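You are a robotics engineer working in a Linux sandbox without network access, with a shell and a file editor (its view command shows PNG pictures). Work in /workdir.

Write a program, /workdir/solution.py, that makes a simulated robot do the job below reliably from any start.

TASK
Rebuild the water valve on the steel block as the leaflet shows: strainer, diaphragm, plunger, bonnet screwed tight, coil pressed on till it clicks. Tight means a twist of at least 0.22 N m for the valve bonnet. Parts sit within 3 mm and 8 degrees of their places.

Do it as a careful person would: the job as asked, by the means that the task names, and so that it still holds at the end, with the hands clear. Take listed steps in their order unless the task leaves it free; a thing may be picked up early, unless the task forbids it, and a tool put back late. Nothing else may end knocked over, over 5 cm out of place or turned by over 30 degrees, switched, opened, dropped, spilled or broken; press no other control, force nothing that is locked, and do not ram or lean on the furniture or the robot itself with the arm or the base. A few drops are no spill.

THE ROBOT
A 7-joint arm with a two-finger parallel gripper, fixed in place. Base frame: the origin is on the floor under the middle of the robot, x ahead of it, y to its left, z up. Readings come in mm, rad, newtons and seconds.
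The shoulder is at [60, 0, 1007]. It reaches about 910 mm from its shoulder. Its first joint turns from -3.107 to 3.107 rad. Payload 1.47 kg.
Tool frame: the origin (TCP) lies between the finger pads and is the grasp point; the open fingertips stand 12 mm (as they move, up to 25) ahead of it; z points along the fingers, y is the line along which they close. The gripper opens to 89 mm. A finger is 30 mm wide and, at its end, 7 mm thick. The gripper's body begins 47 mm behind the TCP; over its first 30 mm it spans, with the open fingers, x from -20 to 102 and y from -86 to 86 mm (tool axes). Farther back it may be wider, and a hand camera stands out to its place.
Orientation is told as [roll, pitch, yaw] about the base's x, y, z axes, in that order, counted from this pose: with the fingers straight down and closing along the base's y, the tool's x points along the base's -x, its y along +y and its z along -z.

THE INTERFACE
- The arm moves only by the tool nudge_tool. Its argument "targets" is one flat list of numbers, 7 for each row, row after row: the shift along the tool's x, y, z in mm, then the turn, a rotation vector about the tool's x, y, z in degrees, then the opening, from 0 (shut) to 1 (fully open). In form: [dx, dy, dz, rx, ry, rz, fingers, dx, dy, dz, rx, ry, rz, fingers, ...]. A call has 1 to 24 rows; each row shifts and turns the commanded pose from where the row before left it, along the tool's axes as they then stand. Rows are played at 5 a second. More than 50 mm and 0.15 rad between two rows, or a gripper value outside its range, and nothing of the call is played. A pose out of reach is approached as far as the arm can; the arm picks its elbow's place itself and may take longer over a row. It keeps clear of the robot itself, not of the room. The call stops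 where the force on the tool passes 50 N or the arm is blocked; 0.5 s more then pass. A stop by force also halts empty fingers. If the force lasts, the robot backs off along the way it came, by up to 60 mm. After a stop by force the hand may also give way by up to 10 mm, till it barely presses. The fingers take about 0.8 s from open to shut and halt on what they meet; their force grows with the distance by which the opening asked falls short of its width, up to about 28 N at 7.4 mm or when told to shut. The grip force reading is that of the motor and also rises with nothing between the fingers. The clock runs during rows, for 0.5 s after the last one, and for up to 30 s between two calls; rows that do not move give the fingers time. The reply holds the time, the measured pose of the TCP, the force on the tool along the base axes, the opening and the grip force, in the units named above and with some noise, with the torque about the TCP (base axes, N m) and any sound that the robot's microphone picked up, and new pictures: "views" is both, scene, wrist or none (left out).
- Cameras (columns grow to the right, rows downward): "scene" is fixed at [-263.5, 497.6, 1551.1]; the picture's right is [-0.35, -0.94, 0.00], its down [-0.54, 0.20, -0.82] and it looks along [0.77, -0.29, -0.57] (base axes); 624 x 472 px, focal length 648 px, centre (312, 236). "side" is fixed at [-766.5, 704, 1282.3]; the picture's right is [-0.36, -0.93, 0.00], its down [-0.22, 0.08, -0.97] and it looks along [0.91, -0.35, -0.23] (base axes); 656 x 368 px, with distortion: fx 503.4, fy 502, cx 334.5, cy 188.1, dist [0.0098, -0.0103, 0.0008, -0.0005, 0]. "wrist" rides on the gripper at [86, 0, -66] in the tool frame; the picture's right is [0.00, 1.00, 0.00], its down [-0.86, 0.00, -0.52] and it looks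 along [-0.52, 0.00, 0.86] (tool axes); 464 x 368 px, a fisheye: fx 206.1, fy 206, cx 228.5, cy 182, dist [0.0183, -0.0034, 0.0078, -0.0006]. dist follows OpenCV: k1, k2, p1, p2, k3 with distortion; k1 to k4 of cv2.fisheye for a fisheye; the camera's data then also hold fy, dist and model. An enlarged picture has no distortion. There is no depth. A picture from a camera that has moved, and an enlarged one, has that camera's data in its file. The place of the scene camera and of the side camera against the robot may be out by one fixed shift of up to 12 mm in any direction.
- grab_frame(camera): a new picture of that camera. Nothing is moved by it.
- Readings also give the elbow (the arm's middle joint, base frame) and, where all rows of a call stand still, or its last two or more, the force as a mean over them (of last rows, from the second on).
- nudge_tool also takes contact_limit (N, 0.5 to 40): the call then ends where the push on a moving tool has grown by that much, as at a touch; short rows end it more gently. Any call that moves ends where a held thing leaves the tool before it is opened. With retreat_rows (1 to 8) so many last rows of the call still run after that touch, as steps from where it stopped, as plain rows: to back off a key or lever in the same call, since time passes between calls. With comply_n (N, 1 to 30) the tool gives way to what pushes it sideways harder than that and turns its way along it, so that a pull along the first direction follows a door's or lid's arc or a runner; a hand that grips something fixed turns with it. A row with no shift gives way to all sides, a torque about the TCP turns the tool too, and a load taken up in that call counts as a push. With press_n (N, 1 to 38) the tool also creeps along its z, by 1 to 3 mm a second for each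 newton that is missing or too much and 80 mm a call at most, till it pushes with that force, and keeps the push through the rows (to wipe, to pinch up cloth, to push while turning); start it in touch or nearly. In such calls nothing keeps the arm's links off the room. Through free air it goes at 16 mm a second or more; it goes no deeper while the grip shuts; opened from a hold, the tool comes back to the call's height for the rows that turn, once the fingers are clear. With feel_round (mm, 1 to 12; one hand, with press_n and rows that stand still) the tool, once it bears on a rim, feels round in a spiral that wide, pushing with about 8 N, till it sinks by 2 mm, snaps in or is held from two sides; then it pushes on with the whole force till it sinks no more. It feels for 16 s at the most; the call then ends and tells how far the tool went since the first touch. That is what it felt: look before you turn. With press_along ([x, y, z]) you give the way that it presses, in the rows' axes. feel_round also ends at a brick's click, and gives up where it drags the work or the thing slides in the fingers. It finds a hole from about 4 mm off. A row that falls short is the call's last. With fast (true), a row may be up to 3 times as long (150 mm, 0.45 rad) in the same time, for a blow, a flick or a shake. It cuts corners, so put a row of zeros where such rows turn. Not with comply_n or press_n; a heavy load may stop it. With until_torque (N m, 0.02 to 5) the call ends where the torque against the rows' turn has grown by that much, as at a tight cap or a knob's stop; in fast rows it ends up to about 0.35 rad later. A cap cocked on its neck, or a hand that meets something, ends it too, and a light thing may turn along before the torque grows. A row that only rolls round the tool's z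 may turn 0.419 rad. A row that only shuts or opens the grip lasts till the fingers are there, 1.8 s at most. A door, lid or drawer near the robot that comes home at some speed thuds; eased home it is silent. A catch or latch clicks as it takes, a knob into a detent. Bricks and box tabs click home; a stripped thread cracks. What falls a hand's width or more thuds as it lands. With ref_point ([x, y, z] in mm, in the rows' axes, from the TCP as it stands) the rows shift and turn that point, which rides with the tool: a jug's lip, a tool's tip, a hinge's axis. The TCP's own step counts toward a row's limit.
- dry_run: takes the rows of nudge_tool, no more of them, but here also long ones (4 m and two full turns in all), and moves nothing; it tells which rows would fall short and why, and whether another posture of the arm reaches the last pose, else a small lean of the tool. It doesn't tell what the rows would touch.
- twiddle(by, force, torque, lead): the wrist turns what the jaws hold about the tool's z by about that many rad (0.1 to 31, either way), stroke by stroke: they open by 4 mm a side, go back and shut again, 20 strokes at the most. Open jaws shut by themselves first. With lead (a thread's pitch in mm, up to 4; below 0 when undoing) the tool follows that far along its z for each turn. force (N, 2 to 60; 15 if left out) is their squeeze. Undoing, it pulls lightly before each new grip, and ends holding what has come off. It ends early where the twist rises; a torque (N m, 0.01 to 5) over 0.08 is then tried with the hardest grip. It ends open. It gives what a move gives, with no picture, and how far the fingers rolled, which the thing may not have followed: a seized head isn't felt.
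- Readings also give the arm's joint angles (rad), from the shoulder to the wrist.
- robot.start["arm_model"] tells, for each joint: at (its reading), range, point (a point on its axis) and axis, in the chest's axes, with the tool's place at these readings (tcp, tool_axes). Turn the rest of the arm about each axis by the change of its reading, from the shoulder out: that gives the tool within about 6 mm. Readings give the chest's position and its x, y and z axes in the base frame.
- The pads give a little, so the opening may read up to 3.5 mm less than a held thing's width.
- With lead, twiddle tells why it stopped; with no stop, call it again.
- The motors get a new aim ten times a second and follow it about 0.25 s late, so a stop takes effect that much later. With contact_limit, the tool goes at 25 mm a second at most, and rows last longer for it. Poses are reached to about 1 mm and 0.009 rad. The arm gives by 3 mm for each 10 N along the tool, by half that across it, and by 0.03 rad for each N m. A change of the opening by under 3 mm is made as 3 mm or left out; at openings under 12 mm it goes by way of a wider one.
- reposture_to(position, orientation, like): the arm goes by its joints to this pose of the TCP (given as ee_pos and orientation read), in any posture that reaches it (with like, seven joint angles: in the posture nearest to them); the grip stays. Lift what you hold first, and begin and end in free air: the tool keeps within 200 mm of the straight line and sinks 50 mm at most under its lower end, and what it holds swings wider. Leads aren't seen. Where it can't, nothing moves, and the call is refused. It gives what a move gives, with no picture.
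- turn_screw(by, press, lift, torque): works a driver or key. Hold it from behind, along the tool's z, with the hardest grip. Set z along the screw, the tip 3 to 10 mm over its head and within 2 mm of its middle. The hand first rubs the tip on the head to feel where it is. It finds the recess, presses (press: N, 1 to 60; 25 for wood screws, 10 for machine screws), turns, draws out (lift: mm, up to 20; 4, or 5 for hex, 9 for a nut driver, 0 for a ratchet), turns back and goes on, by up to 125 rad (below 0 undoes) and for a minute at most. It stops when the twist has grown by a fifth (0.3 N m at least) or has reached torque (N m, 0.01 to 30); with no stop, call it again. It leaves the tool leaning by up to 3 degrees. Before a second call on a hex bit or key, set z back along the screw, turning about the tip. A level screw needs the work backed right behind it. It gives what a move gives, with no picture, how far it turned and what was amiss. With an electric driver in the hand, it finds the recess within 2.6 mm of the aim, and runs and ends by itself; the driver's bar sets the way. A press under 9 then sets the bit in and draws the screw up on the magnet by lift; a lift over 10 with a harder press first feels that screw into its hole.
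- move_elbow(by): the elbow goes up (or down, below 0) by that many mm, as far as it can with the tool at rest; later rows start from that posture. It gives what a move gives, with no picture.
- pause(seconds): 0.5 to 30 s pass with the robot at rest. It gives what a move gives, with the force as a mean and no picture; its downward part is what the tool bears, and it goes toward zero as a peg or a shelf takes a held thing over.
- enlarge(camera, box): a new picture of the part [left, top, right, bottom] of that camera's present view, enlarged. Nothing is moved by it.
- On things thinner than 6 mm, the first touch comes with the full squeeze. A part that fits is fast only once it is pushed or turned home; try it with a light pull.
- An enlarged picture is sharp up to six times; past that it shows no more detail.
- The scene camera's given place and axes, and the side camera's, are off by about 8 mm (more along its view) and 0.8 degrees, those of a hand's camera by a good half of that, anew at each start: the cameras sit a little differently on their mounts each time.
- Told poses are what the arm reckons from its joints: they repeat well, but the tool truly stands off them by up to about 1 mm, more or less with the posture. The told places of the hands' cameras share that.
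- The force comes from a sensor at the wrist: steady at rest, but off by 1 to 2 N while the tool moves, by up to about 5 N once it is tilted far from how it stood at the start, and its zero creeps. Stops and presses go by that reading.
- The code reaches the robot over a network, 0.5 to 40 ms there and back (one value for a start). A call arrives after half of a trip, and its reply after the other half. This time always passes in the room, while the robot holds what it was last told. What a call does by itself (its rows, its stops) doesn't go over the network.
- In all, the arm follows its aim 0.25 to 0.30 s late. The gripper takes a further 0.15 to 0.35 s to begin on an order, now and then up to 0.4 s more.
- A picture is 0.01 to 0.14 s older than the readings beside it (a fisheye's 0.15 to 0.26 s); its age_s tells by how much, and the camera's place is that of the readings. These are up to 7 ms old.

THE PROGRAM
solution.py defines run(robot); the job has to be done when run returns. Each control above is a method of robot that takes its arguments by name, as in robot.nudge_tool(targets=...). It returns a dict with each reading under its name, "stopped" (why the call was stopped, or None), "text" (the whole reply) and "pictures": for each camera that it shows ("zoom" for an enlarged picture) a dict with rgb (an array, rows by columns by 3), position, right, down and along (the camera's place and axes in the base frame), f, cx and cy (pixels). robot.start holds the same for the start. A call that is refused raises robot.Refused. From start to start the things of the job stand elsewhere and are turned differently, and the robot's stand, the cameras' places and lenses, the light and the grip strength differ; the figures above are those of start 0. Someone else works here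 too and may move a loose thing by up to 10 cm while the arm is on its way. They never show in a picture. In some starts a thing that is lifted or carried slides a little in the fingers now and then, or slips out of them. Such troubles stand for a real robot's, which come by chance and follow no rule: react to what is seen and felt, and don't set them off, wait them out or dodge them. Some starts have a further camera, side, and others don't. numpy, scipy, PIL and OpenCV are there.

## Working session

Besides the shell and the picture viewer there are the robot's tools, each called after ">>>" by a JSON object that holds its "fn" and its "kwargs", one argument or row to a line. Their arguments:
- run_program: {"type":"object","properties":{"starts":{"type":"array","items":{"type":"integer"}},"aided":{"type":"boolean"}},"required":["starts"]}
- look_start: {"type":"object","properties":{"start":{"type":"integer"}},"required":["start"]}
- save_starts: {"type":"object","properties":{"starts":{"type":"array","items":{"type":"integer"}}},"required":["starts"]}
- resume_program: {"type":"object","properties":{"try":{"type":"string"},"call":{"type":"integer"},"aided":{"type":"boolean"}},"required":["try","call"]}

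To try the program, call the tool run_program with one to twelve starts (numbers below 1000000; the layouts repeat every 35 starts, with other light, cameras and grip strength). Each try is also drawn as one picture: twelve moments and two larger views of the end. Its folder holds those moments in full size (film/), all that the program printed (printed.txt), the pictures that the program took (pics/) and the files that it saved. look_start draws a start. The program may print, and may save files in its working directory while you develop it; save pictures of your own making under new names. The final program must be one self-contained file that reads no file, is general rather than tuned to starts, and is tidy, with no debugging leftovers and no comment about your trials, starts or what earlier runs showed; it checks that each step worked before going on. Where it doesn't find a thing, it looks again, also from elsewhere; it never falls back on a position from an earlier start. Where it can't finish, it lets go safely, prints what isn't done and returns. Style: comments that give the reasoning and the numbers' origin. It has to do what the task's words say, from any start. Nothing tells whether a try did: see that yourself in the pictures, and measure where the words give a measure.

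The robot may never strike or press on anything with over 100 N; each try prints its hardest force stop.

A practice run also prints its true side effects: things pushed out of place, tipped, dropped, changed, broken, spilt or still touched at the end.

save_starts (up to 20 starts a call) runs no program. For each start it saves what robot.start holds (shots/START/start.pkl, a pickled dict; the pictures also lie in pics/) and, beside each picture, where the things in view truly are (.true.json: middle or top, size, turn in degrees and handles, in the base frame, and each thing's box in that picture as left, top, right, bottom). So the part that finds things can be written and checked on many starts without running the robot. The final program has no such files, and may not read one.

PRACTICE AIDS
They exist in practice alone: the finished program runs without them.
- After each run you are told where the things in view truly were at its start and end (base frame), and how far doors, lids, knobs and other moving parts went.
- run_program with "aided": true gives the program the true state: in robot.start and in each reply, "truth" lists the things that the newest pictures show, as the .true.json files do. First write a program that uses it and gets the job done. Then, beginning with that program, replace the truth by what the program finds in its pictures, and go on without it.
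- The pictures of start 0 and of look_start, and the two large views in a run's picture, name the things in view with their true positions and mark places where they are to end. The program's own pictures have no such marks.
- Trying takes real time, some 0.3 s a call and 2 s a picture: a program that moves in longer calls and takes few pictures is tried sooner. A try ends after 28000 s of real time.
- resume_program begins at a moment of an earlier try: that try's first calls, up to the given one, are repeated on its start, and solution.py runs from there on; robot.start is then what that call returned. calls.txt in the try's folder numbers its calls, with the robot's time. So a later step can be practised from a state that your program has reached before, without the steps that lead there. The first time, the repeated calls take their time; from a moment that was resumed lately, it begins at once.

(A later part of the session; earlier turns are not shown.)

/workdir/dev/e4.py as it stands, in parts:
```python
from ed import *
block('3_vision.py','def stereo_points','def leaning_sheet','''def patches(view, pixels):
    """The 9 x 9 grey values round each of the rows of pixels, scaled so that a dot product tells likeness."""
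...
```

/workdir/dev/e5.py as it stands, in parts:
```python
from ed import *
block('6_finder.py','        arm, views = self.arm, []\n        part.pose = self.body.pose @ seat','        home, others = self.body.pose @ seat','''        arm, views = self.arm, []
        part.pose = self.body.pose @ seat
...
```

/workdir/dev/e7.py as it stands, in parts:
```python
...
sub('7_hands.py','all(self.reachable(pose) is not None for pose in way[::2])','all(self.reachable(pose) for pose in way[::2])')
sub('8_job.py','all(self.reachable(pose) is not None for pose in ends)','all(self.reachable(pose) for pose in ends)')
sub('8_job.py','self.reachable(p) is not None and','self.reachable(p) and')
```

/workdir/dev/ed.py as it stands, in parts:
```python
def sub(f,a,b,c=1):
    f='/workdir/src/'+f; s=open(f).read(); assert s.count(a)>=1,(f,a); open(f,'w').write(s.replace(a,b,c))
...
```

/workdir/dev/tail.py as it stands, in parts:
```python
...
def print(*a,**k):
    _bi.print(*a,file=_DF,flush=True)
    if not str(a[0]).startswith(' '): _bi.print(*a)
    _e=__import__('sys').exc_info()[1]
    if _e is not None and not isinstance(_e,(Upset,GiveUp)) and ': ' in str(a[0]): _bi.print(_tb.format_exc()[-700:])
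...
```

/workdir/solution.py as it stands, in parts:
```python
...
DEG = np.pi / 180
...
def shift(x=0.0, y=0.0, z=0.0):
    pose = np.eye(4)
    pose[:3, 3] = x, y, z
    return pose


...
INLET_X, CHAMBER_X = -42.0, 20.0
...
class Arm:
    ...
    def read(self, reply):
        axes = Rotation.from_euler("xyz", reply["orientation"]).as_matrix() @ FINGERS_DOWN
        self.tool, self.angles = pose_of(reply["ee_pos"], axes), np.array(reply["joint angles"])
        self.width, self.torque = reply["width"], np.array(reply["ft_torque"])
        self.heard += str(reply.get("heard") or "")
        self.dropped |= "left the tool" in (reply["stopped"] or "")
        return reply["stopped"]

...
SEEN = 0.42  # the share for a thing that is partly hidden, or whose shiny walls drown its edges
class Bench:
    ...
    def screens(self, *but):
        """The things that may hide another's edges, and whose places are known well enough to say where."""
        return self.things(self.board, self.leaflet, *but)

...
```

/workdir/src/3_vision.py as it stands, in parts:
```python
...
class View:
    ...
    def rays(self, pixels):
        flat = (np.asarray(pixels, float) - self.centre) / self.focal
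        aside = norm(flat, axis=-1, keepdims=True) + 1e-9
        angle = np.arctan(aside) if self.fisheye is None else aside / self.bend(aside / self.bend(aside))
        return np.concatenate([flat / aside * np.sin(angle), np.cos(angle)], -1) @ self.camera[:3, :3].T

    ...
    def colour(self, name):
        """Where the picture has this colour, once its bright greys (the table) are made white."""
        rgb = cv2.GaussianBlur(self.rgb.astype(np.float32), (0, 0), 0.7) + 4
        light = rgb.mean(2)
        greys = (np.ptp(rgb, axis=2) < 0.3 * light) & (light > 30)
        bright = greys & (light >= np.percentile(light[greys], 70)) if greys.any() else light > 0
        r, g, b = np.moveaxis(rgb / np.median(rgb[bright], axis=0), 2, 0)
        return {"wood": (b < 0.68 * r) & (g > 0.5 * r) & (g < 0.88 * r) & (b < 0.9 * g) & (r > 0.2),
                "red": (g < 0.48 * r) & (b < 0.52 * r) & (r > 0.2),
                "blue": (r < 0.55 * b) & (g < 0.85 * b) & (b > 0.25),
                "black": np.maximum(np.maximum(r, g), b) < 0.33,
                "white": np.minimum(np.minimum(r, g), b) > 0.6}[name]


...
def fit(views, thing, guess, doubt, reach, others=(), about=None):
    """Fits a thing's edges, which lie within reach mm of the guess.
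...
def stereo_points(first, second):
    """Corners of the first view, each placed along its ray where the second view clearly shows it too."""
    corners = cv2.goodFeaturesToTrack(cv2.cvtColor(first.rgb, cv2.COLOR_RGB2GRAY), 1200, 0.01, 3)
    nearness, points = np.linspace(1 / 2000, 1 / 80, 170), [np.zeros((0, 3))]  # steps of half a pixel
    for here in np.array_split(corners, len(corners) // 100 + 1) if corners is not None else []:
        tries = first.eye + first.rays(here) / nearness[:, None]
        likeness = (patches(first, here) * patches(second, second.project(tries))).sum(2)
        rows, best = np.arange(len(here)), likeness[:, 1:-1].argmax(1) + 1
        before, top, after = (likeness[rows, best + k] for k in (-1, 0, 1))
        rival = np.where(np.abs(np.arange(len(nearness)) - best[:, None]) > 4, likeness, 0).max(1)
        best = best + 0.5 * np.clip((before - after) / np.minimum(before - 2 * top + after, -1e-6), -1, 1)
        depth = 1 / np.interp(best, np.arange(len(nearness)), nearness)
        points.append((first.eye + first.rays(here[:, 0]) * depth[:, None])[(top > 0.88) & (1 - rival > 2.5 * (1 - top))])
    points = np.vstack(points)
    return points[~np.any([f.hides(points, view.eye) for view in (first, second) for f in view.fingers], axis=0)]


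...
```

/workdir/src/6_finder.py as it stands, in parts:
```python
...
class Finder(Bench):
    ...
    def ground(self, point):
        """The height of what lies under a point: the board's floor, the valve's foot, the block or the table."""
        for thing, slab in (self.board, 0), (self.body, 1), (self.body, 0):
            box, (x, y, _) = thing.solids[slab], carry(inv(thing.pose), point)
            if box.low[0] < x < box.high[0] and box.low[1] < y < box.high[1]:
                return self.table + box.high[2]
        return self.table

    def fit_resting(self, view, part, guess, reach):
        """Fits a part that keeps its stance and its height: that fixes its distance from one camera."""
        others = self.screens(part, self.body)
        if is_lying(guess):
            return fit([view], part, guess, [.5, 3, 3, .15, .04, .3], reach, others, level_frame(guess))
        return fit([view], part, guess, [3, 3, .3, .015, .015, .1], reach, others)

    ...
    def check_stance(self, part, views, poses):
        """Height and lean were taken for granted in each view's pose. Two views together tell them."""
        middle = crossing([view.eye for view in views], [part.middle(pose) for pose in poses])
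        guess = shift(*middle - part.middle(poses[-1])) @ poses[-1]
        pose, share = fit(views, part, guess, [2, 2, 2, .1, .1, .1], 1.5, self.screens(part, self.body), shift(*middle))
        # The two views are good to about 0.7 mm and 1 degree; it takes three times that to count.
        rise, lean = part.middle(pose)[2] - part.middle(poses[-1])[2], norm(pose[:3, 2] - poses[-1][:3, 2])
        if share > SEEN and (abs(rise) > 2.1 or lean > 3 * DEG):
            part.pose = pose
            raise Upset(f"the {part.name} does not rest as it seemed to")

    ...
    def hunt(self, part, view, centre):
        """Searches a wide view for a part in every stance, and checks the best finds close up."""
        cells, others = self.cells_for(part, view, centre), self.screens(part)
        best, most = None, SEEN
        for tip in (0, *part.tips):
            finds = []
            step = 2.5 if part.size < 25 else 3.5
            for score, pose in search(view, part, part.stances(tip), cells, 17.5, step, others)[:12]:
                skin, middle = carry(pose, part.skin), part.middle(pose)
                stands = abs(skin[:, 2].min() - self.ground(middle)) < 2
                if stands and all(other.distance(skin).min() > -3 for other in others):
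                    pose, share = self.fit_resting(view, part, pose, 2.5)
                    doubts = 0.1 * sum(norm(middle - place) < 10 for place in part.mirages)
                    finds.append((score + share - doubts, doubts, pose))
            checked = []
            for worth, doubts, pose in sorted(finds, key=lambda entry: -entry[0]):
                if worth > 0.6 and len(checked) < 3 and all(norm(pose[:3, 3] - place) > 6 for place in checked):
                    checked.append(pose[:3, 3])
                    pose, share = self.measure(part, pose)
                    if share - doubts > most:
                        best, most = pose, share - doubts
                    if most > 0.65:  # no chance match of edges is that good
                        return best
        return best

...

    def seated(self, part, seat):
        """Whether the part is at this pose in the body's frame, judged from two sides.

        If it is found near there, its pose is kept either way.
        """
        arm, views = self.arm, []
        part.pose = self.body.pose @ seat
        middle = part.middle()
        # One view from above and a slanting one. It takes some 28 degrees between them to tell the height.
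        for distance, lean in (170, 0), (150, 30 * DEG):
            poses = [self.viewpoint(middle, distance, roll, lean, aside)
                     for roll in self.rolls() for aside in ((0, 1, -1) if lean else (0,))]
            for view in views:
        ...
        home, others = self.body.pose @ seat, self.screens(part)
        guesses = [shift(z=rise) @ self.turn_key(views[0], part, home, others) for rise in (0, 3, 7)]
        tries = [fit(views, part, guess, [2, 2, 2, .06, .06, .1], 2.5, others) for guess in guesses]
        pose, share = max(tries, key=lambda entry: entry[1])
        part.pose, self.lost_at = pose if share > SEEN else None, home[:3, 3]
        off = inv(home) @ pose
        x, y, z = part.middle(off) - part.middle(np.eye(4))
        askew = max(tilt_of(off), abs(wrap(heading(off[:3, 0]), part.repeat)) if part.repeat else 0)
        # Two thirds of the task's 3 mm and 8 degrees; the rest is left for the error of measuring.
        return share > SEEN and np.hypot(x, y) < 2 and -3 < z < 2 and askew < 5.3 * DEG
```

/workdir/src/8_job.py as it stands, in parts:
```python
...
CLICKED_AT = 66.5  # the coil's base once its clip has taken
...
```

```bash
cd /workdir && cat src/7_*.py
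```

```text
# ---------------------------------------------------------------- handling

LEANS = np.array([0, 9, -9, 16, -16, 24, -24]) * DEG  # of the hand against a part's axis, to gain reach
STEEPEST = 62 * DEG  # a hand tilted further over the table would touch it with the box on its back
HOVER = 7.0  # between a carried part and what it is to meet


def top_grip(part, spin, lean):
    """The tool's pose in the part's frame. Leaning lowers one end of the pads, so they hold higher up."""
    width, height, ahead = part.grip
    axes = turn(z=spin) @ pose_of((0, 0, 0), FINGERS_DOWN) @ turn(y=lean)
    return shift(z=height + 12 * np.tan(abs(lean))) @ axes @ shift(-ahead, 0, -fingertip(width))


def stand_off(part, in_hand):
    """How far the hand draws back from a grip to have the part 12 mm past its fingertips, in full view."""
    return fingertip(0) + 12 - carry(in_hand, part.skin)[:, 2].min()


def last_stretch(pose):
    """Poses along the last 30 mm of the way into a grip."""
    return [pose @ shift(z=-back) for back in (0, 15, 30)]


def stands(part):
    return tilt_of(part.pose) < 35 * DEG


def grip_spins(part):
    """The tab is held by its flats, the coil clear of its terminal, a round part any way."""
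    if part.repeat == np.pi:
        return circle(2)
    if part.repeat:
        return np.array([-90, -70, -110, 90, 70, 110]) * DEG
    return circle(18)


class Hands(Finder):
    """Takes parts up and puts them down."""

    def approach(self, part, pose):
        """Goes to the stand-off of a grip, looking on the way. Returns the part's pose as seen from there."""
        arm, near, known = self.arm, self.standing_off(part, pose), [(other, other.pose) for other in self.loose()]
        middle, views, poses = part.middle(), [], []
        # Things may have been moved meanwhile. So the first look is from high up, the camera over the part.
        for stop in near @ shift(-70, 0, -50), near:
            if not self.travel(stop):
                if stop is near:
                    raise Upset(f"there is no clear way to the {part.name}")
                continue
            views.append(self.close_up(part, part.pose))
            found, share = self.measure(part, part.pose, views[-1])
            poses.append(found)
            if share < SEEN - 0.07:
                part.mirages.append(middle)
                self.lost_at, part.pose = middle, None
                raise Upset(f"the {part.name} is not where it was")
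            if stop is not near:
                self.review(arm.zoom(middle, 120), middle)
                for other, before in known:  # one that was not found again is at least kept clear of
                    other.pose = before if other.pose is None or other is part else other.pose
        if len(views) == 2:
            self.check_stance(part, views, poses)
        return poses[-1]

    def take(self, part, pose, width, opening):
        """Grips the part with the tool at this pose, corrected by a last look from just above."""
        arm = self.arm
        arm.set_opening(opening)
        found = self.approach(part, pose)
        # The fingers follow the part's axis, and its turn about it only where they hold it by its key.
        change = wrap(heading(found[:3, 2]) - heading(part.pose[:3, 2])) if is_lying(found) else 0.0
        if part.repeat and not is_lying(found):
            change = wrap(heading(found[:3, 0]) - heading(part.pose[:3, 0]), part.repeat)
        pose = shift(*part.middle(found)[:2]) @ turn(z=change) @ shift(*-part.middle()[:2]) @ pose
        part.pose = found
        if abs(change) > 20 * DEG or self.clearance(last_stretch(pose), opening, part).min() < 0.3:
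            raise Upset(f"the {part.name} or its neighbour has moved")
        above = pose @ shift(z=-0.8 * norm(pose[:3, 3] - arm.aim[:3, 3]))
        if arm.feel(arm.corrected(above), arm.corrected(pose), force=5, step=3):
            if norm(arm.tool[:3, 3] - pose[:3, 3]) > 2.5:
                raise Upset(f"the fingers met something beside the {part.name}")
            arm.move([shift(z=1) @ arm.aim])  # that was the ground, a little higher than it looked
        self.shut_on(part, width)
        in_hand = inv(arm.tool) @ found
        # The pads have squared it up and centred it.
        axis, middle = in_hand[:3, 2], part.middle(in_hand)
        squaring = turn(*np.cross(axis, (0, -axis[1], 0)) * (abs(axis[1]) < 0.3))
        in_hand = shift(*middle * (1, 0, 1)) @ squaring @ shift(*-middle) @ in_hand
        if part.soft:  # it flattens along the tool's y, so its own y is taken to lie that way
            in_hand = in_hand @ turn(z=heading(in_hand[1, :2]) - np.pi / 2)
            part.squeeze = arm.width / width
        self.held, self.in_hand, self.as_gripped = part, in_hand, in_hand
        self.held_width, self.taken_from, arm.dropped = arm.width, part.middle(), False
        self.lift()

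    def shut_on(self, part, width):
        """The full grip: in a lighter one, a part that touches a rim swings round unfelt."""
        self.arm.set_opening(0)
        # The pads' give hides up to 3.5 mm of the width.
        if not max(0.35 * width if part.soft else width - 4.5, EMPTY) < self.arm.width < width + 2:
            raise Upset(f"the fingers did not get the {part.name}")

    def opening_for(self, part, pose, width):
        """Up to 9 mm of room a side, less where a neighbour is nearer than that."""
        way = last_stretch(pose)
        return max((width + 2 * room for room in (9, 6, 4)),
                   key=lambda opening: min(self.clearance(way, opening, part).min(), (opening - width) / 2 + 3))

    def standing_off(self, part, pose):
        return pose @ shift(z=-stand_off(part, inv(pose) @ part.pose))

    def lift(self):
        """Straight up till the held part is clear of the ground, or of the valve if it was in it."""
        arm, part = self.arm, self.held
        base = carry(arm.tool @ self.in_hand, part.skin)[:, 2].min()
        in_valve = norm((part.middle(arm.tool @ self.in_hand) - (self.body.pose @ part.seat)[:3, 3])[:2]) < 25
        rise = self.table + part.mouth + HOVER - base if in_valve else self.table + BOARD_RIM + 12 - base
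        if rise > 0:
            arm.move(between(arm.aim, shift(z=rise) @ arm.aim, 8))

    def let_go(self, room=6.0):
        """Opens the fingers by so much a side and draws them back past the part."""
        arm, part = self.arm, self.held
        part.pose, width = arm.tool @ self.in_hand, arm.width / part.squeeze
        self.held, part.squeeze = None, 1.0
        arm.set_opening(width + 2 * room + 1)
        arm.back_off(stand_off(part, self.in_hand))

    def let_go_by_feel(self):
        """For a hold that is not known: straight down on to whatever lies below."""
        arm, part = self.arm, self.held
        if arm.width > EMPTY:
            arm.feel(shift(z=self.table + 20 - arm.aim[2, 3]) @ arm.aim, force=4)
        self.held, self.lost_at, part.pose, part.squeeze = None, arm.tool[:3, 3], None, 1.0

    def placings(self, part, in_hand, planned=False):
        """The spins of the part at its seat for which the hand is in reach and clear, least roll first."""
        home, rise = self.body.pose @ part.seat, shift(z=part.mouth + HOVER - part.seat[2, 3])
        spins = np.arange(0, 2 * np.pi - 0.01, part.repeat or 20 * DEG)
        poses = [(spin, home @ turn(z=spin) @ inv(in_hand)) for spin in spins]
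        for spin, pose in sorted(poses, key=lambda entry: norm(rotvec(inv(self.arm.aim) @ entry[1]))):
            gaps = self.clearance([pose, rise @ pose], part.grip[0] + 13, part)
            stops = rise @ pose, pose, pose @ shift(z=-min(stand_off(part, in_hand), 30))
            if gaps[0] > 0.5 and gaps[1] > 5 and all(self.reachable(stop, planned) for stop in stops):
                yield spin

    def usable(self, part, grips, planned=False):
        """Those of the grips, each a (tool pose, width), that are clear and in reach."""
        for pose, width in grips:
            if self.clearance(last_stretch(pose), width + 8, part).min() > 0.8 and self.reachable(pose, planned):
                yield pose, width

    def grab(self, part, grips):
        """Takes the part by the first of the grips that the hand can get to. Returns whether there was one."""
        for pose, width in self.usable(part, grips):
            opening = self.opening_for(part, pose, width)
            if self.route(self.standing_off(part, pose), opening):
                self.take(part, pose, width, opening)
                return True
        return False

    def top_grips(self, part):
        """The grips of an upright part: the roomiest, least leaning and nearest first."""
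        width, options = part.grip[0], []
        upright = shift(*part.pose[:3, 3]) @ turn(z=heading(part.pose[:3, 0]))
        upright = part.pose if tilt_of(part.pose) > 4 * DEG else upright
        for lean, (rank, spin) in product(LEANS, enumerate(grip_spins(part))):
            pose = upright @ top_grip(part, spin, lean)
            gap = self.clearance(last_stretch(pose), width + 10, part).min()
            detour = 0.5 * rank if part.repeat else 0.3 * norm(rotvec(inv(self.arm.aim) @ pose))
            if gap > 1:
                options.append((min(gap, 8) - abs(lean) / DEG / 3 - detour, pose))
        return [(pose, width) for _, pose in sorted(options, key=lambda entry: -entry[0])]

    def fitting_grips(self, part):
        """The grips from above with which the part can also be brought into its seat."""
        for pose, width in self.top_grips(part):
            if self.reachable(pose) and any(True for _ in self.placings(part, inv(pose) @ part.pose, planned=True)):
                yield pose, width

    def side_grips(self, part):
        """The grips from which a toppled part can be set upright, or an upside-down one on its side.

        The fingers close across the axis, and lean over the part's top end: what they lean now,
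        they need not tilt later. The camera is on that side, so that tilting takes it up, not down.
        """
        tip, ground = tilt_of(part.pose), self.ground(part.middle())
        bearings = [heading(part.pose[:3, 2])] if is_lying(part.pose) else circle(8)
        skin, options = carry(part.pose, part.skin), []
        for (width, low, high), bearing, lean in product(part.waists, bearings, np.arange(0, 45, 5) * DEG):
            left = max(0, tip - lean - STEEPEST)  # the lean with which it would be set down
            if left > part.rights and is_lying(part.pose):
                continue
            waist = carry(part.pose, np.linspace(low, high, 20)[:, None] * UP)
            fingers = np.vstack([box.surface(3.0) for box in finger_boxes(width + 3)[::5]])
            upright = turn(z=bearing) @ turn(y=left - tip) @ turn(z=-bearing)
            axes = turn(z=bearing) @ turn(y=lean) @ turn(z=np.pi) @ pose_of((0, 0, 0), FINGERS_DOWN)
            for along in range(-24, 25, 2):
                pose = shift(*waist.mean(0)) @ axes @ shift(along, 0, 10 - fingertip(width))
                pose = pose @ shift(z=min(0, carry(pose, fingers)[:, 2].min() - ground - 1.5) / np.cos(lean))
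                x, _, z = carry(inv(pose), waist).T
                held = np.mean((np.abs(x) < PAD_HALF - 1) & (z < fingertip(width) - 1.5)) * (high - low)
                spare = carry(upright @ pose, fingers)[:, 2].min() - carry(upright, skin)[:, 2].min()
                if held > 2.5 and spare > 1.5 and part.distance(carry(pose, fingers)).min() > 1:
                    options.append((min(held, 16) + min(spare, 4) - left / DEG / 3, pose, width))
        return [(pose, width) for _, pose, width in sorted(options, key=lambda entry: -entry[0])]

    def any_grips(self, part):
        """Grips that are only good for moving a part: a lying one by its waist or, if it lies level, its ends."""
        if not is_lying(part.pose):
            yield from self.top_grips(part) if part.pose[2, 2] > 0 else self.side_grips(part)
            return
        holds = [(width, (low + high) / 2, 0) for width, low, high in part.waists]
        holds += [(part.height, part.height / 2, np.pi / 2)] * int(abs(part.pose[2, 2]) < 0.1)
        for along, lean, (width, at, spin), flip in product((0, 12, -12), LEANS, holds, circle(2)):
            pose = tool_pose(carry(part.pose, at * UP), heading(part.pose[:3, 2]) + spin + flip) @ turn(y=lean)
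            pose = pose @ shift(along, 0, 3 - fingertip(width))  # the tips reach 3 mm past the axis
            if part.distance(carry(pose, hand_skin(width + 4))).min() > 1:
                yield pose, width

    def fetch(self, part):
        """Ends with the part in the fingers, ready for its seat. It is stood up and given room as needed."""
        for _ in range(5):
            if stands(part):
                if self.grab(part, self.fitting_grips(part)):
                    return
                self.make_room(part)
            elif self.grab(part, self.side_grips(part)):
                self.see_in_hand()
                self.put_down(self.upright_holds(), self.free_spots(self.taken_from))
            else:
                self.make_room(part)
            self.survey(part)
        raise Upset(f"the {part.name} does not come to stand where it can be taken")

    def make_room(self, part):
        """Moves a cramped part to an open place as it is, or else a neighbour that hems it in."""
        gaps = {other: norm(other.middle() - part.middle()) for other in self.loose() if other.pose is not None}
        for other in sorted(gaps, key=gaps.get):
            if gaps[other] < 90 and self.grab(other, self.any_grips(other)):
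                self.see_in_hand()
                return self.put_down([pose_of((0, 0, 0), self.arm.aim[:3, :3])], self.free_spots())
        raise Upset(f"there is no room to take the {part.name}")

    def free_spots(self, first=None):
        """The most open places on the board, after the one given unless that is at the valve."""
        spots = [first] if first is not None and self.body.distance(first) > 15 else []
        floor = grid(70, 10)
        floor = carry(self.board.pose, floor[np.abs(floor[:, 1]) < 40] + (BOARD_FLOOR + 10) * UP)
        room = [thing.distance(floor) for thing in self.things(self.held, self.board)]
        room = np.min(room + [self.board.solids[-1].distance(carry(inv(self.board.pose), floor))], axis=0)
        for spot in floor[np.argsort(-np.minimum(room, 45) + 0.1 * norm(floor - floor.mean(0), axis=1))]:
            if len(spots) < 8 and all(norm((spot - other)[:2]) > 25 for other in spots):
                spots.append(spot)
        return spots

    def upright_holds(self):
        """Attitudes of the hand that hold the part as upright as it can tilt, and then less so."""
        # The tilt that would right it. The other way, the camera allows 30 degrees only.
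        slant = max(wrap(np.arctan2(self.in_hand[0, 2], -self.in_hand[2, 2]) - 1) + 1, -30 * DEG)
        limits = STEEPEST, STEEPEST - 5 * DEG, STEEPEST - 12 * DEG, 0
        return [pose_of((0, 0, 0), FINGERS_DOWN) @ turn(y=np.clip(slant, -most, most)) for most in limits]

    def settled(self, part, pose):
        """How the part comes to rest if it is let go at this pose on the ground."""
        if tilt_of(pose) > 2 * part.rights:
            return pose
        middle, rocking = part.middle(pose), turn(*unit(np.cross(pose[:3, 2], UP)) * tilt_of(pose))
        return shift(*middle[:2], self.ground(middle)) @ part.resting(rocking @ pose)

    def handy(self, pose):
        """Whether the held part, let go with the tool at this pose, could be taken on towards its seat."""
        part = self.held
        part.pose = self.settled(part, pose @ self.in_hand)
        grips = self.fitting_grips(part) if stands(part) else self.side_grips(part)
        return any(self.usable(part, grips, planned=True))

    def set_downs(self, attitude, spots):
        """The tool poses that set the held part on the ground with room to let go: roomy and near ones first."""
        arm, part, options = self.arm, self.held, []
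        opening = arm.width / part.squeeze + 13
        for (rank, spot), yaw in product(enumerate(spots), circle(12)):
            resting = shift(*spot[:2], self.ground(spot)) @ part.resting(turn(z=yaw) @ attitude @ self.in_hand)
            way = [resting @ inv(self.in_hand) @ shift(z=-back) for back in (0, 30, 60)]
            swept = np.vstack([carry(resting, part.skin)] + [carry(pose, hand_skin(opening)) for pose in way])
            if self.distance(swept + 10 * UP).min() > 6 and self.clearance(way[:1], opening)[0] > 0.8:
                if all(self.reachable(pose) for pose in way[::2]):
                    room = min([25] + [other.distance(swept).min() for other in self.screens(part)])
                    options.append((norm(rotvec(inv(arm.aim) @ way[0])) + 0.3 * rank - room / 6, way[0]))
        return [pose for _, pose in sorted(options, key=lambda entry: entry[0])]

    def put_down(self, attitudes, spots):
        """Sets the held part down and lets go, with the first attitude that has room, turned any way."""
        arm, part = self.arm, self.held
        for attitude in attitudes:
            poses = self.set_downs(attitude, spots)
            for pose in chain(filter(self.handy, poses[:40]), poses):
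                if self.travel(shift(z=20) @ pose):
                    arm.feel(*[arm.corrected(shift(z=z) @ pose) for z in (6, -4)], force=3, step=1.5)
                    self.let_go()
                    self.lost_at, part.pose = part.middle(), self.settled(part, part.pose)
                    return
        raise Upset(f"there is no room to put the {part.name} down")
```

```bash
cd /workdir && cat src/8_*.py; cat dev/tail.py dev/tail2.py dev/ed.py
```

```text
# ---------------------------------------------------------------- the job

TIGHT_AT, PITCH = 43.7, 2.3  # the bonnet's base over the table when it is home, and its thread
TWIST = 0.3  # N m: a third more than the 0.22 asked; the pads slip at about twice this
RIBS = 20
STRIDE = 0.13  # rad a row, of the 0.15 allowed
CLICKED_AT = 66.5  # the coil's base once its clip has taken
ATTEMPTS = 10


class Job(Hands):
    def insert(self, part):
        """Lowers the held part into its seat, by sight and then by feel, and lets go."""
        arm = self.arm
        rise = part.mouth + HOVER - part.seat[2, 3]

        def pose_at(height, spin):
            return self.body.pose @ part.seat @ shift(z=height) @ turn(z=spin) @ inv(self.in_hand)

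        def off_seat():
            return inv(self.body.pose @ part.seat) @ arm.tool @ self.in_hand

        def line_up():
            for spin in self.placings(part, self.in_hand):
                if self.travel(pose_at(rise, spin)):
                    return spin
            raise Upset(f"there is no clear way to the valve with the {part.name}")

        self.see_in_hand()
        spin = line_up()
        # The seats forgive about 1 mm. A part that catches although it seems in line is tried a little
        # to each side: first along the tool's x, in which the camera is least sure.
        for offset in (0, 0), (0, 0), (1.3, 0), (-1.3, 0), (0, 1.1), (0, -1.1):
            for _ in range(3):
                self.see_in_hand()
                self.track_body()
                off = off_seat()
                if norm(off[:2, 3]) < 3 and tilt_of(off) < 2 * DEG and off[2, 3] > rise - HOVER + 3:
                    break
                spin = line_up()
            if self.clearance([pose_at(0, spin)], arm.width)[0] < 0:
                raise Upset(f"the {part.name} has slid too far in the fingers")
            aside = shift(*arm.tool[:2, :2] @ offset)
            arm.feel(*[aside @ arm.corrected(pose_at(height, spin)) for height in (rise - HOVER + 2, -3)], force=4)
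            if off_seat()[2, 3] < (part.rim - part.seat[2, 3]) / 2:
                return self.let_go()
            self.lift()
        raise Upset(f"the {part.name} does not go in")

    def install(self, part):
        """Fetches a part, puts it in and makes sure that it is there."""
        if part in self.fitted:
            return
        if not (self.near_valve(part) and self.seated(part, part.seat)):
            if part.pose is None or not self.near_valve(part):
                self.survey(part)
            self.fetch(part)
            self.arm.heard = ""
            self.insert(part)
            if not self.seated(part, part.seat):
                raise Upset(f"the {part.name} does not sit right")
        self.fitted.append(part)
        self.lost_at = None

    def near_valve(self, part):
        place = self.lost_at if part.pose is None else part.middle()
        return place is not None and norm((place - (self.body.pose @ part.seat)[:3, 3])[:2]) < 25

    def arc(self, bonnet):
        """The longest run of grips round the bonnet, clockwise, that are in reach and clear all the way down."""
        best, opening = [], bonnet.grip[0] + 14
        outward = heading(bonnet.pose[:3, 3] - self.arm.joints.shoulder) - heading(self.body.pose[:3, 0])
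        for lean in LEANS:
            grips = []
            for roll in np.arange(-2.6, 2.61, STRIDE):
                grip = top_grip(bonnet, outward - np.pi - roll, lean)
                ends = [self.body.pose @ shift(CHAMBER_X, 0, z) @ grip for z in (TIGHT_AT, bonnet.seat[2, 3] + 14)]
                clear = self.clearance(ends, opening, bonnet).min() > 4
                grips = grips + [grip] if clear and all(self.reachable(pose) for pose in ends) else []
                best = grips if len(grips) > len(best) else best
            if len(best) > 15:
                break
        if len(best) < 5:
            raise Upset("there is no room to turn the bonnet")
        return best

    def read_bonnet(self, bonnet):
        """The bonnet's height in the body's frame, and the turn of its ribs within their spacing."""
        self.track_body()
        view = self.arm.zoom(bonnet.middle(), bonnet.size + 6)
        axis = self.body.pose @ shift(CHAMBER_X)
        guesses = [axis @ shift(z=bonnet.pose[2, 3] - self.table + dz) for dz in (0, -1.5, 1.5)]
        tries = [fit([view], bonnet, guess, [.15, .15, 2, .004, .004, 0], 1.5) for guess in guesses]
        pose, share = max(tries, key=lambda entry: entry[1])
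        if share < SEEN:
            if bonnet.pose[2, 3] > self.table + bonnet.seat[2, 3] - 1:  # the thread has not taken: put it on anew
                self.fitted.remove(bonnet)
            raise Upset("the bonnet does not sit square on the valve")
        bonnet.pose = pose
        angles = heading(carry(inv(axis), view.eye)) + np.linspace(-1, 1, 120) * 2 * np.pi / RIBS * 2
        wall = np.array([np.c_[23 * np.cos(angles), 23 * np.sin(angles), z + 0 * angles] for z in range(5, 16, 2)])
        pixels = view.project(carry(bonnet.pose, wall)).astype(np.float32)
        shade = cv2.remap(view.rgb.mean(2).astype(np.float32), pixels, None, cv2.INTER_LINEAR).mean(0)
        ribs = np.angle(np.sum(np.gradient(shade) * np.hanning(len(shade)) * np.exp(1j * RIBS * angles))) / RIBS
        return bonnet.pose[2, 3] - self.table, ribs

    def bears_twist(self, bonnet, zero):
        """Winds the wrist up a degree at a time till the twist stands above TWIST for two readings at rest."""
        axis, borne = bonnet.pose[:3, 3], 0
        for _ in range(9):
            self.arm.play([shift(*axis) @ turn(z=0 if borne else -DEG) @ shift(*-axis) @ self.arm.aim])
            borne = borne + 1 if self.arm.torque[2] - zero > TWIST else 0
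            if borne == 2:
                return True
        return False

    def screw_down(self, bonnet):
        """Turns the bonnet home stroke by stroke.

        Ribs snatching at the pads also make the torque jump, so one reading proves nothing. It is
        tight once it is down and, in a fresh grip, bears the twist at rest while its ribs stay put.
        """
        self.install(bonnet)
        arm, width, grips = self.arm, bonnet.grip[0], self.arc(bonnet)

        def pose_at(angle, height):
            return self.body.pose @ shift(CHAMBER_X, 0, height) @ turn(z=-angle) @ grips[0]

        arm.set_opening(width + 14)
        if not self.travel(self.drawn_in(self.standing_off(bonnet, pose_at(0, bonnet.pose[2, 3] - self.table)))):
            raise Upset("there is no clear way to the bonnet")
        height, _ = self.read_bonnet(bonnet)
        if arm.feel(*[arm.corrected(pose_at(0, height + z)) for z in (14, 0)], force=5, step=3):
            raise Upset("the fingers met something beside the bonnet")
        arm.move([arm.aim])
        height, ribs = self.read_bonnet(bonnet)
        for stroke in range(30):
            # Briskly down to 0.7 mm short of home, as the height is good to half that; then slowly.
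            room, free = STRIDE * (len(grips) - 1), (height - TIGHT_AT - 0.7) / PITCH * 2 * np.pi
            brisk = free > 0.4
            angles = np.arange(0, min(room, free), STRIDE) if brisk else np.arange(0, min(room, 2.5), 0.04)
            heights, zero = height - PITCH * angles / (2 * np.pi), arm.torque[2]
            # Till the thread has taken, it is pressed on lightly: 1 mm of the arm's give is 2 to 3 N.
            press = 1.0 if height > bonnet.seat[2, 3] - 1 else 0.0
            poses = [arm.corrected(pose_at(angle, z - press)) for angle, z in zip(angles, heights)]
            self.shut_on(bonnet, width)
            stopped = arm.play(poses[1:], until_torque=2 * TWIST if brisk else TWIST)
            bore_it = stopped and height < TIGHT_AT + 1.5 and self.bears_twist(bonnet, zero)
            done = np.argmin([norm(rotvec(inv(pose) @ arm.tool)) for pose in poses])
            arm.set_opening(width + 14)
            bonnet.pose = shift(z=heights[done] - height) @ bonnet.pose
            back = np.linspace(angles[done], 0, int(angles[done] / STRIDE) + 2)
            arm.move([arm.corrected(pose_at(angle, heights[done])) for angle in back])
            before, (height, ribs) = ribs, self.read_bonnet(bonnet)
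            # Within one rib's spacing, the ribs tell how far it went.
            stood = angles[done] < 15 * DEG and abs(wrap(ribs - before, 2 * np.pi / RIBS)) < 3 * DEG
            if bore_it and stood and height < TIGHT_AT + 1:
                return arm.back_off(stand_off(bonnet, inv(grips[0])))
        raise Upset("the bonnet does not come tight")

    def press_home(self, coil):
        """Presses on the coil's top, a fingertip each side of the bonnet's tube, till its clip takes.

        The grip alone would slide at 16 N, and the clip needs about 20.
        """
        arm, opening = self.arm, 18.5
        arm.set_opening(opening)
        top = self.body.pose @ coil.seat @ shift(z=coil.height)
        # Leaning, the fingertips bear with their lower edge, so that edge goes over the middle.
        poses = [top @ turn(z=spin) @ pose_of((0, 0, 0), FINGERS_DOWN) @ turn(y=lean)
                 @ shift(PAD_HALF * np.sign(lean), 0, -fingertip(opening)) for lean in LEANS for spin in circle(12)]
        poses.sort(key=lambda pose: 10 * tilt_of(pose @ turn(y=np.pi)) + norm(rotvec(inv(arm.aim) @ pose)))
        pose = next((p for p in poses if self.reachable(p) and self.travel(shift(z=14) @ p)), None)
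        if pose is None:
            raise Upset("there is no clear way to the top of the coil")
        before = self.body.pose
        self.track_body()
        pose = arm.corrected(self.body.pose @ inv(before) @ pose)
        touched = arm.feel(shift(z=8) @ pose, shift(z=-6) @ pose, force=4)
        if not touched or arm.tool[2, 3] > pose[2, 3] + 2.5:
            raise Upset("the fingers did not land on the coil")
        for force in 26, 36:
            if "snap" not in arm.heard and "click" not in arm.heard:
                arm.feel(shift(z=-23) @ arm.aim, force=force, step=1)
        arm.move(between(arm.aim, shift(z=25) @ pose, 8))
        if "snap" not in arm.heard and "click" not in arm.heard:
            raise Upset("the coil has not clicked")

    def check_result(self):
        """A last look at the two parts that still show."""
        strainer, coil = self.parts[0], self.parts[-1]
        self.install(strainer)
        if not self.seated(strainer, strainer.seat):
            self.fitted.remove(strainer)
            raise Upset("the strainer does not sit right")
        known = coil.pose
        if not self.seated(coil, shift(CHAMBER_X, 0, CLICKED_AT)):
            coil.pose = known
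            raise Upset("the coil does not sit right")

    def stand_clear(self):
        self.arm.set_opening(self.arm.width + 14)
        self.arm.back_off(50)
        self.arm.raise_elbow()

    def recover(self):
        """Ends with the hand empty and clear, and with the valve's place known."""
        if self.held:
            self.arm.play([self.arm.aim] * 6)  # fingers that have lost their hold need time to shut
            if not self.holding():
                self.let_go_by_feel()
        if self.held:
            self.lift()
        else:
            self.stand_clear()
        if self.valve_lost:
            self.refind_body()
        if self.held:
            with suppress(Upset):  # unseen, it still goes down by feel
                self.see_in_hand()
            self.put_down(self.upright_holds(), self.free_spots(self.taken_from))

    def rebuild(self):
        strainer, diaphragm, plunger, bonnet, coil = self.parts
        self.to_do = [("find the valve and the parts", self.get_bearings)]
        self.to_do += [(f"fit the {part.name}", partial(self.install, part)) for part in self.parts[:4]]
        self.to_do += [("screw the bonnet tight", partial(self.screw_down, bonnet)),
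                       ("fit the coil", partial(self.install, coil)),
                       ("press the coil home", partial(self.press_home, coil)),
                       ("check the result", self.check_result),
                       ("take the hand away", self.stand_clear)]
        while self.to_do:
            name, step = self.to_do[0]
            for attempt in range(ATTEMPTS):
                try:
                    if attempt:
                        self.recover()
                    step()
                    break
                except GiveUp:
                    raise
                except Exception as trouble:  # an upset, a refused call or a fit with no solution: look afresh
                    print(f"{name}: {trouble}")
            else:
                raise GiveUp(f"{ATTEMPTS} attempts to {name} failed")
            self.to_do.pop(0)

    def let_go_safely(self):
        """Sets down what is held, if need be on whatever lies below, and stands clear."""
        self.valve_lost = False
        with suppress(Exception):
            return self.recover()
        with suppress(Exception):
            if self.held:
                self.let_go_by_feel()
            self.stand_clear()


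def run(robot):
    job = Job(robot)
    try:
        job.rebuild()
        print("The valve is rebuilt.")
    except GiveUp as reason:
        job.let_go_safely()
        print(f"Stopped: {reason}. Not done: {', '.join(name for name, _ in job.to_do)}.")

# ================= debugging tail (never part of the final program)
import pickle as _pk, time as _tm, traceback as _tb
np.set_printoptions(precision=2,suppress=True,linewidth=170)
import builtins as _bi
_DF=open('dbg.txt','w') if __name__!='solution' or not __import__('os').path.exists('src') else None
def print(*a,**k):
    _bi.print(*a,file=_DF,flush=True)
    if not str(a[0]).startswith(' '): _bi.print(*a)
    _e=__import__('sys').exc_info()[1]
    if _e is not None and not isinstance(_e,(Upset,GiveUp)) and ': ' in str(a[0]): _bi.print(_tb.format_exc()[-700:])
_LOG=[]; _T={}; _t0=_tm.time()
def _truth(r):
    for t in r.get('truth') or []: _T[t['name'].split()[-1]]=t
_last=['']
class _Spy:
    def __init__(s,r): s._r=r; s.start=r.start; s.Refused=r.Refused; s.t=0; _truth(r.start)
    def __getattr__(s,n):
        f=getattr(s._r,n)
        def g(**k):
            r=f(**k); _old=dict(_T); _truth(r); s.t=r.get('t',s.t)
            for _n,_t in _T.items():
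                _o=_old.get(_n); _h=_J.held.name if _J.held else ''
                if _o and _n!=_h and _n!=_last[0] and norm(np.subtract(_o['centre'],_t['centre']))>4: print(f'MOVED [{s.t:.0f}] {_n} {_o["centre"]} -> {_t["centre"]} t{_t.get("tilt")} tcp {r.get("ee_pos")}')
            if r.get('truth'): _last[0]=_J.held.name if _J.held else ''
            if r.get('stopped'): print(f'      [{s.t:.0f}] {n} stopped: {r["stopped"][:70]} F={r.get("wrist_force")} T={r.get("ft_torque")}')
            if r.get('heard'): print(f'      [{s.t:.0f}] HEARD {r["heard"]}')
            for kk in r:
                if 'short' in kk: print('      ',kk,r[kk])
            return r
        return g
_view=Arm.view
def _v(self,pic):
    v=_view(self,pic); v.idx=len(_LOG)
    _LOG.append(dict(pic=pic,tool=self.tool.copy(),width=self.width,mend=self.mend.copy(),truth=dict(_T),q=self.angles.copy(),tag='',fits=[])); return v
Arm.view=_v
_fit=fit
def fit(views,thing,guess,doubt,reach,others=(),about=None):
    pose,share=_fit(views,thing,guess,doubt,reach,others,about)
    i=getattr(views[-1],'idx',None)
    if i is not None: _LOG[i]['fits'].append(dict(name=thing.name,guess=guess,pose=pose,share=share,doubt=doubt,reach=reach,about=about,others=[(o.name,o.pose.copy()) for o in others]))
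    return pose,share
_move=Arm.move
def _m(self,poses):
    q=self.angles
    for p in poses:
        s=self.joints.solve(q,p); q=q if s is None else s[0]
    _move(self,poses); gap=inv(poses[-1])@self.tool
    if abs(q-self.angles).max()>.25 or norm(gap[:3,3])>1.5 or norm(rotvec(gap))>.012: print('      move: gap',gap[:3,3],rotvec(gap)/DEG,'q',self.angles,'dq',self.angles-q)
Arm.move=_m
def _wrapm(cls,name,fmt=None):
    f=getattr(cls,name)
    def g(self,*a,**k):
        t=_tm.process_time(); r=f(self,*a,**k)
        print(f'  [{self.robot.t:.0f}s pic {len(_LOG)} cpu {_tm.process_time()-t:.1f}] {name}',*[x.name for x in a if hasattr(x,'name')],fmt(self,r,*a) if fmt else '')
        return r
    setattr(cls,name,g)
def _ps(p): return 'None' if p is None else f'{p[:3,3]} y{heading(p[:3,0])/DEG:.1f} t{tilt_of(p)/DEG:.1f}'
def _tr(n):
    t=_T.get(n); return '' if not t else f'TRUE {t["centre"]} y{t.get("yaw")} t{t.get("tilt")}'
_wrapm(Bench,'locate_board',lambda s,r:_ps(s.board.pose)+_tr('board'))
_wrapm(Bench,'map_obstacles',lambda s,r,*a:(f'{_ps(s.leaflet.pose@shift((s.leaflet.solids[0].low[0]+s.leaflet.solids[0].high[0])/2))} w{(s.leaflet.solids[0].high-s.leaflet.solids[0].low)[0]:.0f}' if s.leaflet else 'NO LEAFLET')+f' clutter {0 if s.clutter is None else s.clutter.n} '+_tr('leaflet'))
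_wrapm(Bench,'find_body',lambda s,r,*a:_ps(r)+_tr('body'))
_wrapm(Bench,'calibrate',lambda s,r:_ps(s.body.pose)+f' mend {s.arm.mend[:3,3]} {rotvec(s.arm.mend)/DEG}')
def _tp(part,pose):
    t=_T.get(part.name)
    if pose is None: return 'None '+_tr(part.name)
    if not t: return _ps(pose)
    c=carry(pose,np.array([0,3. if part.name=='coil' else 0,dict(strainer=13.3,diaphragm=10,plunger=14,bonnet=28,coil=14)[part.name]]))
    return f'err {c-t["centre"]} y{heading(pose[:3,0])/DEG:.1f}/{t["yaw"]} t{tilt_of(pose)/DEG:.1f}/{t["tilt"]}'
_wrapm(Finder,'measure',lambda s,r,p,*a:f'{r[1]:.2f} '+_tp(p,r[0]))
_wrapm(Finder,'hunt',lambda s,r,p,*a:_tp(p,r))
_wrapm(Finder,'survey')
_cs=Finder.check_stance
def _c(self,part,views,poses):
    try: _cs(self,part,views,poses)
    finally:
        f=_LOG[views[-1].idx]['fits'][-1]; print(f'    stance {part.name} {f["share"]:.2f} rise {part.middle(f["pose"])[2]-part.middle(poses[-1])[2]:.1f} lean {norm(f["pose"][:3,2]-poses[-1][:3,2])/DEG:.1f}',_tp(part,f['pose']))
Finder.check_stance=_c
_wrapm(Finder,'track_body',lambda s,r,*a:f'{_LOG[-1]["fits"][-1]["share"]:.2f} '+_ps(s.body.pose))
_wrapm(Finder,'see_in_hand',lambda s,r:f'{[round(float(f["share"]),2) for f in _LOG[-1]["fits"]]} w{s.arm.width} in_hand {s.in_hand[:3,3]} sl{np.arctan2(s.in_hand[0,2],-s.in_hand[2,2])/DEG:.1f} seat {(inv(s.body.pose@s.held.seat)@s.held.pose)[:3,3]} '+_tp(s.held,s.held.pose)+f' TH{carry(inv(s.arm.tool),np.array(_T[s.held.name]["centre"]))}')
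_wrapm(Finder,'seated',lambda s,r,p,seat:f'{r} {[round(float(f["share"]),2) for f in _LOG[-1]["fits"]]} '+('' if p.pose is None else _ps(inv(s.body.pose@seat)@p.pose))+' '+_tp(p,p.pose))
_wrapm(Hands,'take',lambda s,r,*a:f'w{s.arm.width} tilt {norm(split(s.arm.tool)[1])/DEG:.0f} q7 {s.arm.angles[6]:.2f}')
_wrapm(Hands,'fetch'); _wrapm(Hands,'make_room'); _wrapm(Hands,'put_down',lambda s,r,*a:f'tilt {norm(split(s.arm.tool)[1])/DEG:.0f}')
_wrapm(Job,'insert',lambda s,r,*a:f'tilt {norm(split(s.arm.tool)[1])/DEG:.0f} q7 {s.arm.angles[6]:.2f}')
_wrapm(Job,'arc',lambda s,r,*a:len(r)); _wrapm(Job,'read_bonnet',lambda s,r,b:f'z {r[0]:.2f} ribs {r[1]/DEG:.1f} sh {max(f["share"] for f in _LOG[-1]["fits"]):.2f} '+_tr('bonnet')+f' body y{_T.get("body",{}).get("yaw")}')
_wrapm(Job,'press_home'); _wrapm(Job,'recover')
_init=Job.__init__
def _i(self,robot):
    global _J
    _J=self; _init(self,robot)
Job.__init__=_i
_run=run
def run(robot):
    robot=_Spy(robot)
    try: _run(robot)
    except Exception: _tb.print_exc(file=__import__('sys').stdout)
    finally:
        for l in _LOG: l['table']=_J.table; l['board']=_J.board.pose; l['body']=_J.body.pose; l['leaflet']=_J.leaflet and (_J.leaflet.pose,_J.leaflet.solids[0].low,_J.leaflet.solids[0].high)
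        _pk.dump(_LOG,open('log.pkl','wb')); print('real',_tm.time()-_t0,'robot',robot.t)
_bt=Job.bears_twist
def _b(self,b,z):
    r=_bt(self,b,z); print('      bears',r,self.arm.torque,z); return r
Job.bears_twist=_b
def sub(f,a,b,c=1):
    f='/workdir/src/'+f; s=open(f).read(); assert s.count(a)>=1,(f,a); open(f,'w').write(s.replace(a,b,c))
def block(f,a,b,new):
    f='/workdir/src/'+f; s=open(f).read(); i=s.index(a); j=s.index(b,i) if b else len(s); open(f,'w').write(s[:i]+new+s[j:])
```

```bash
cd /workdir/dev && python3 - <<'P'
from ed import *
sub('3_vision.py','''                "black": np.maximum(np.maximum(r, g), b) < 0.33,
                "white": np.minimum(np.minimum(r, g), b) > 0.6}[name]''','''                "black": np.maximum(np.maximum(r, g), b) < 0.33}[name]''')
sub('3_vision.py','''        points.append((first.eye + first.rays(here[:, 0]) * depth[:, None])[(top > 0.88) & (1 - rival > 2.5 * (1 - top))])
''','''        clear = (top > 0.88) & (1 - rival > 2.5 * (1 - top))
        points.append((first.eye + first.rays(here[:, 0]) * depth[:, None])[clear])
''')
sub('6_finder.py','''        pose, share = fit(views, part, guess, [2, 2, 2, .1, .1, .1], 1.5, self.screens(part, self.body), shift(*middle))
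        # The two views are good to about 0.7 mm and 1 degree; it takes three times that to count.
''','''        others = self.screens(part, self.body)
        pose, share = fit(views, part, guess, [2, 2, 2, .1, .1, .1], 1.5, others, shift(*middle))
        # The two views are good to about 0.7 mm and 1.5 degrees; it takes three times that to count.
''')
sub('6_finder.py','lean > 3 * DEG','lean > 4.5 * DEG')
sub('6_finder.py','''                stands = abs(skin[:, 2].min() - self.ground(middle)) < 2
                if stands and all(''','''                grounded = abs(skin[:, 2].min() - self.ground(middle)) < 2
                if grounded and all(''')
sub('6_finder.py','''    def seated(self, part, seat):
        """Whether the part is at this pose in the body's frame, judged from two sides.

        If it is found near there, its pose is kept either way.
        """''','''    def seated(self, part, seat, leeway=2 / 3):
        """Whether the part is at this pose in the body's frame, judged from two sides.

        leeway is the share of the task's 3 mm and 8 degrees that it may use up; the rest is left for
        the error of measuring. If it is found near there, its pose is kept either way.
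        """''')
sub('6_finder.py','''        # Two thirds of the task's 3 mm and 8 degrees; the rest is left for the error of measuring.
        return share > SEEN and np.hypot(x, y) < 2 and -3 < z < 2 and askew < 5.3 * DEG''','''        return share > SEEN and max(np.hypot(x, y), z) < 3 * leeway and z > -3 and askew < 8 * DEG * leeway''')
sub('8_job.py','''        if not self.seated(coil, shift(CHAMBER_X, 0, CLICKED_AT)):''','''        if not self.seated(coil, shift(CHAMBER_X, 0, CLICKED_AT), leeway=0.85):  # pressing turns it a little''')
P
sed -i 's/lambda s,r,p,seat:f/lambda s,r,p,seat,*a:f/' tail.py
cd /workdir && ./build.sh && awk 'length>120{print FILENAME": "FNR": "length}' solution.py; python3 -m pyflakes solution.py 2>&1 | head; python3 - <<'P'
import ast,re,collections
s=open('/workdir/solution.py').read(); t=ast.parse(s)
names=set()
for n in ast.walk(t):
    if isinstance(n,(ast.FunctionDef,ast.ClassDef)): names.add(n.name)
    if isinstance(n,ast.Name) and isinstance(n.ctx,ast.Store): names.add(n.id)
    if isinstance(n,ast.Attribute) and isinstance(n.ctx,ast.Store): names.add(n.attr)
    if isinstance(n,ast.arg): names.add(n.arg)
    if isinstance(n,ast.alias): names.add(n.asname or n.name)
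loads=collections.Counter()
for n in ast.walk(t):
    if isinstance(n,ast.Name) and isinstance(n.ctx,ast.Load): loads[n.id]+=1
    if isinstance(n,ast.Attribute) and isinstance(n.ctx,ast.Load): loads[n.attr]+=1
print('unused',[n for n in names if not loads[n]])
# per function unused locals
for f in ast.walk(t):
    if isinstance(f,ast.FunctionDef):
        st={n.id for n in ast.walk(f) if isinstance(n,ast.Name) and isinstance(n.ctx,ast.Store)}|{a.arg for a in f.args.args}
        ld={n.id for n in ast.walk(f) if isinstance(n,ast.Name) and isinstance(n.ctx,ast.Load)}
        if st-ld-{'_','self'}: print(f.name,st-ld-{'_','self'})
P
grep -n -i -E "start [0-9]|trial|run [0-9]|debug|truth|open\(" solution.py; wc solution.py; cat dev/mock.py | head -60
```

```text
python3.13: No module named pyflakes
unused ['run', 'stroke', '_']
split {'y', 'x'}
screw_down {'stroke'}
rebuild {'strainer', 'diaphragm', 'plunger'}
  1910  12715 100920 solution.py
# crude kinematic stand-in for the simulator: smoke tests and planning tests only
exec(open('/workdir/dev/lib.py').read())
import copy
CEN=dict(strainer=(0,0,13.3),diaphragm=(0,0,10),plunger=(0,0,14),bonnet=(0,0,28),coil=(0,3,14))
COL=dict(strainer=(40,70,170),diaphragm=(35,35,35),plunger=(150,150,150),bonnet=(120,125,130),coil=(190,30,30))
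class Fake:
    class Refused(Exception): pass
    def __init__(s,n):
        s.start=pickle.load(open(f'/workdir/shots/{n}/start.pkl','rb')); T=LAY[n]; s.t=0
        a=Arm(s); s.j=a.joints; s.q=a.angles; s.pose=a.tool; s.mount=a.mount; s.lens=a.lens; s.w=88.7; s.held=None; s.tq=0; s.hook=None; s.calls=0
        s.body=valve_body(); s.board=parts_board(); s.parts=valve_parts(); s.seated=[]; s.minc=99
        s.body.pose=shift(*T['body']['centre'][:2],750)@turn(z=T['body']['yaw']*DEG)
        if 'board' in T: s.board.pose=shift(*T['board']['centre'][:2],750)@turn(z=T['board']['yaw']*DEG)
        else:
            b=next(b for b in (find_board(View(s.start['pictures'][c]),750) for c in ('wrist','scene','side') if c in s.start['pictures']) if b is not None); s.board.pose=b
        l=T.get('leaflet'); s.leaflet=l and Thing('leaflet',[Box((-210,210),(0,310),(-130,3))],pose=shift(*l['centre'][:2],750)@turn(z=l['yaw']*DEG)@shift(0,-100,0)@turn(x=60*DEG))
        for p in s.parts:
            t=T[p.name]; s.put(p,t['centre'],t['yaw']*DEG,t['tilt'])
    def ground(s,c): return Finder.ground(type('x',(),dict(board=s.board,body=s.body,table=750)),np.array(c,float))
    def put(s,p,c,yaw,tilt,spin=0): p.pose=shift(*c[:2],s.ground(c))@p.resting(turn(z=yaw)@turn(y=tilt*DEG)@turn(z=spin))
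    def reply(s,stop=None,**k):
        e=Rotation.from_matrix(s.pose[:3,:3]@FINGERS_DOWN).as_euler('xyz')
        return dict(t=s.t,ee_pos=s.pose[:3,3].tolist(),orientation=e.tolist(),width=s.w,ft_torque=[0,0,s.tq],stopped=stop,**{'joint angles':s.q.tolist()},**k)
    def between_pads(s):
        for p in s.parts[::-1]:
            P=carry(inv(s.pose)@p.pose,p.skin); m=(abs(P[:,0])<15)&(P[:,2]<fingertip(min(s.w,46)))&(abs(P[:,1])<s.w/2+1)
            if m.sum()>2: return p,np.ptp(P[m,1])
        return None,0
    def nudge_tool(s,targets,contact_limit=None,until_torque=None):
        rows=np.reshape(targets,(-1,7)); assert len(rows)<=24; s.calls+=1; heard=''
        for r in rows:
            s.t+=.2; assert norm(r[:3])<=50 and (norm(r[3:6])*DEG<=.15), r
            new=s.pose@nudged([*r[:3],*r[3:6]*DEG]); w=r[6]*88.7; assert 0<=r[6]<=1
            if s.hook:
                st=s.hook(s)
                if st: return s.reply(st)
            if s.held and w>s.w+1:
                p=s.held; s.held=None; s.tq=0; p.squeeze=1; s.settle(p)
            if not s.held and w<s.w:
                p,pw=s.between_pads()
                if p and w<pw: s.held=p; s.inh=inv(s.pose)@p.pose; s.w=pw*(.55 if p.soft else 1); p.squeeze=.55 if p.soft else 1; s.inh=s.inh@turn(z=heading(s.inh[1,:2])-np.pi/2) if p.soft else s.inh
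            if not s.held: s.w=w
            sol=s.j.solve(s.q,new)
            if sol is None: print('FAKE: out of reach',new[:3,3]); return s.reply('out of reach')
            p=s.held; coil=s.parts[4]
            if p and p.name=='bonnet' and p in s.seated and abs(r[5])>.1 and abs(r[2])<3:
                z=p.pose[2,3]-abs(r[5])/360*2.3
                if z<750+43.7: s.tq=.5; s.pose,s.q=new,sol[0]; return s.reply('torque' if until_torque else None)
                p.pose[2,3]=z
            elif p:
                pp=new@s.inh; low=carry(pp,p.skin)[:,2].min(); home=s.body.pose@p.seat
                fl=home[2,3] if norm((pp-home)[:2,3])<4 else s.ground(p.middle(pp))
                if low<fl-.3 and new[2,3]<s.pose[2,3]-.01:
                    new=shift(z=fl-low)@new; p.pose=new@s.inh; s.pose=new
                    return s.reply('the force on the tool changed by as much as was asked' if contact_limit else 'force 50')
                p.pose=pp
                if p in s.seated and low>fl+3: s.seated.remove(p)
            elif contact_limit and coil in s.seated and abs(s.w-18.5)<1 and coil.distance(carry(new,hand_skin(s.w))).min()<0:
                if contact_limit>20: heard='snap'; coil.pose[2,3]=816.5
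                return s.reply('the force on the tool changed by as much as was asked',heard=heard)
```

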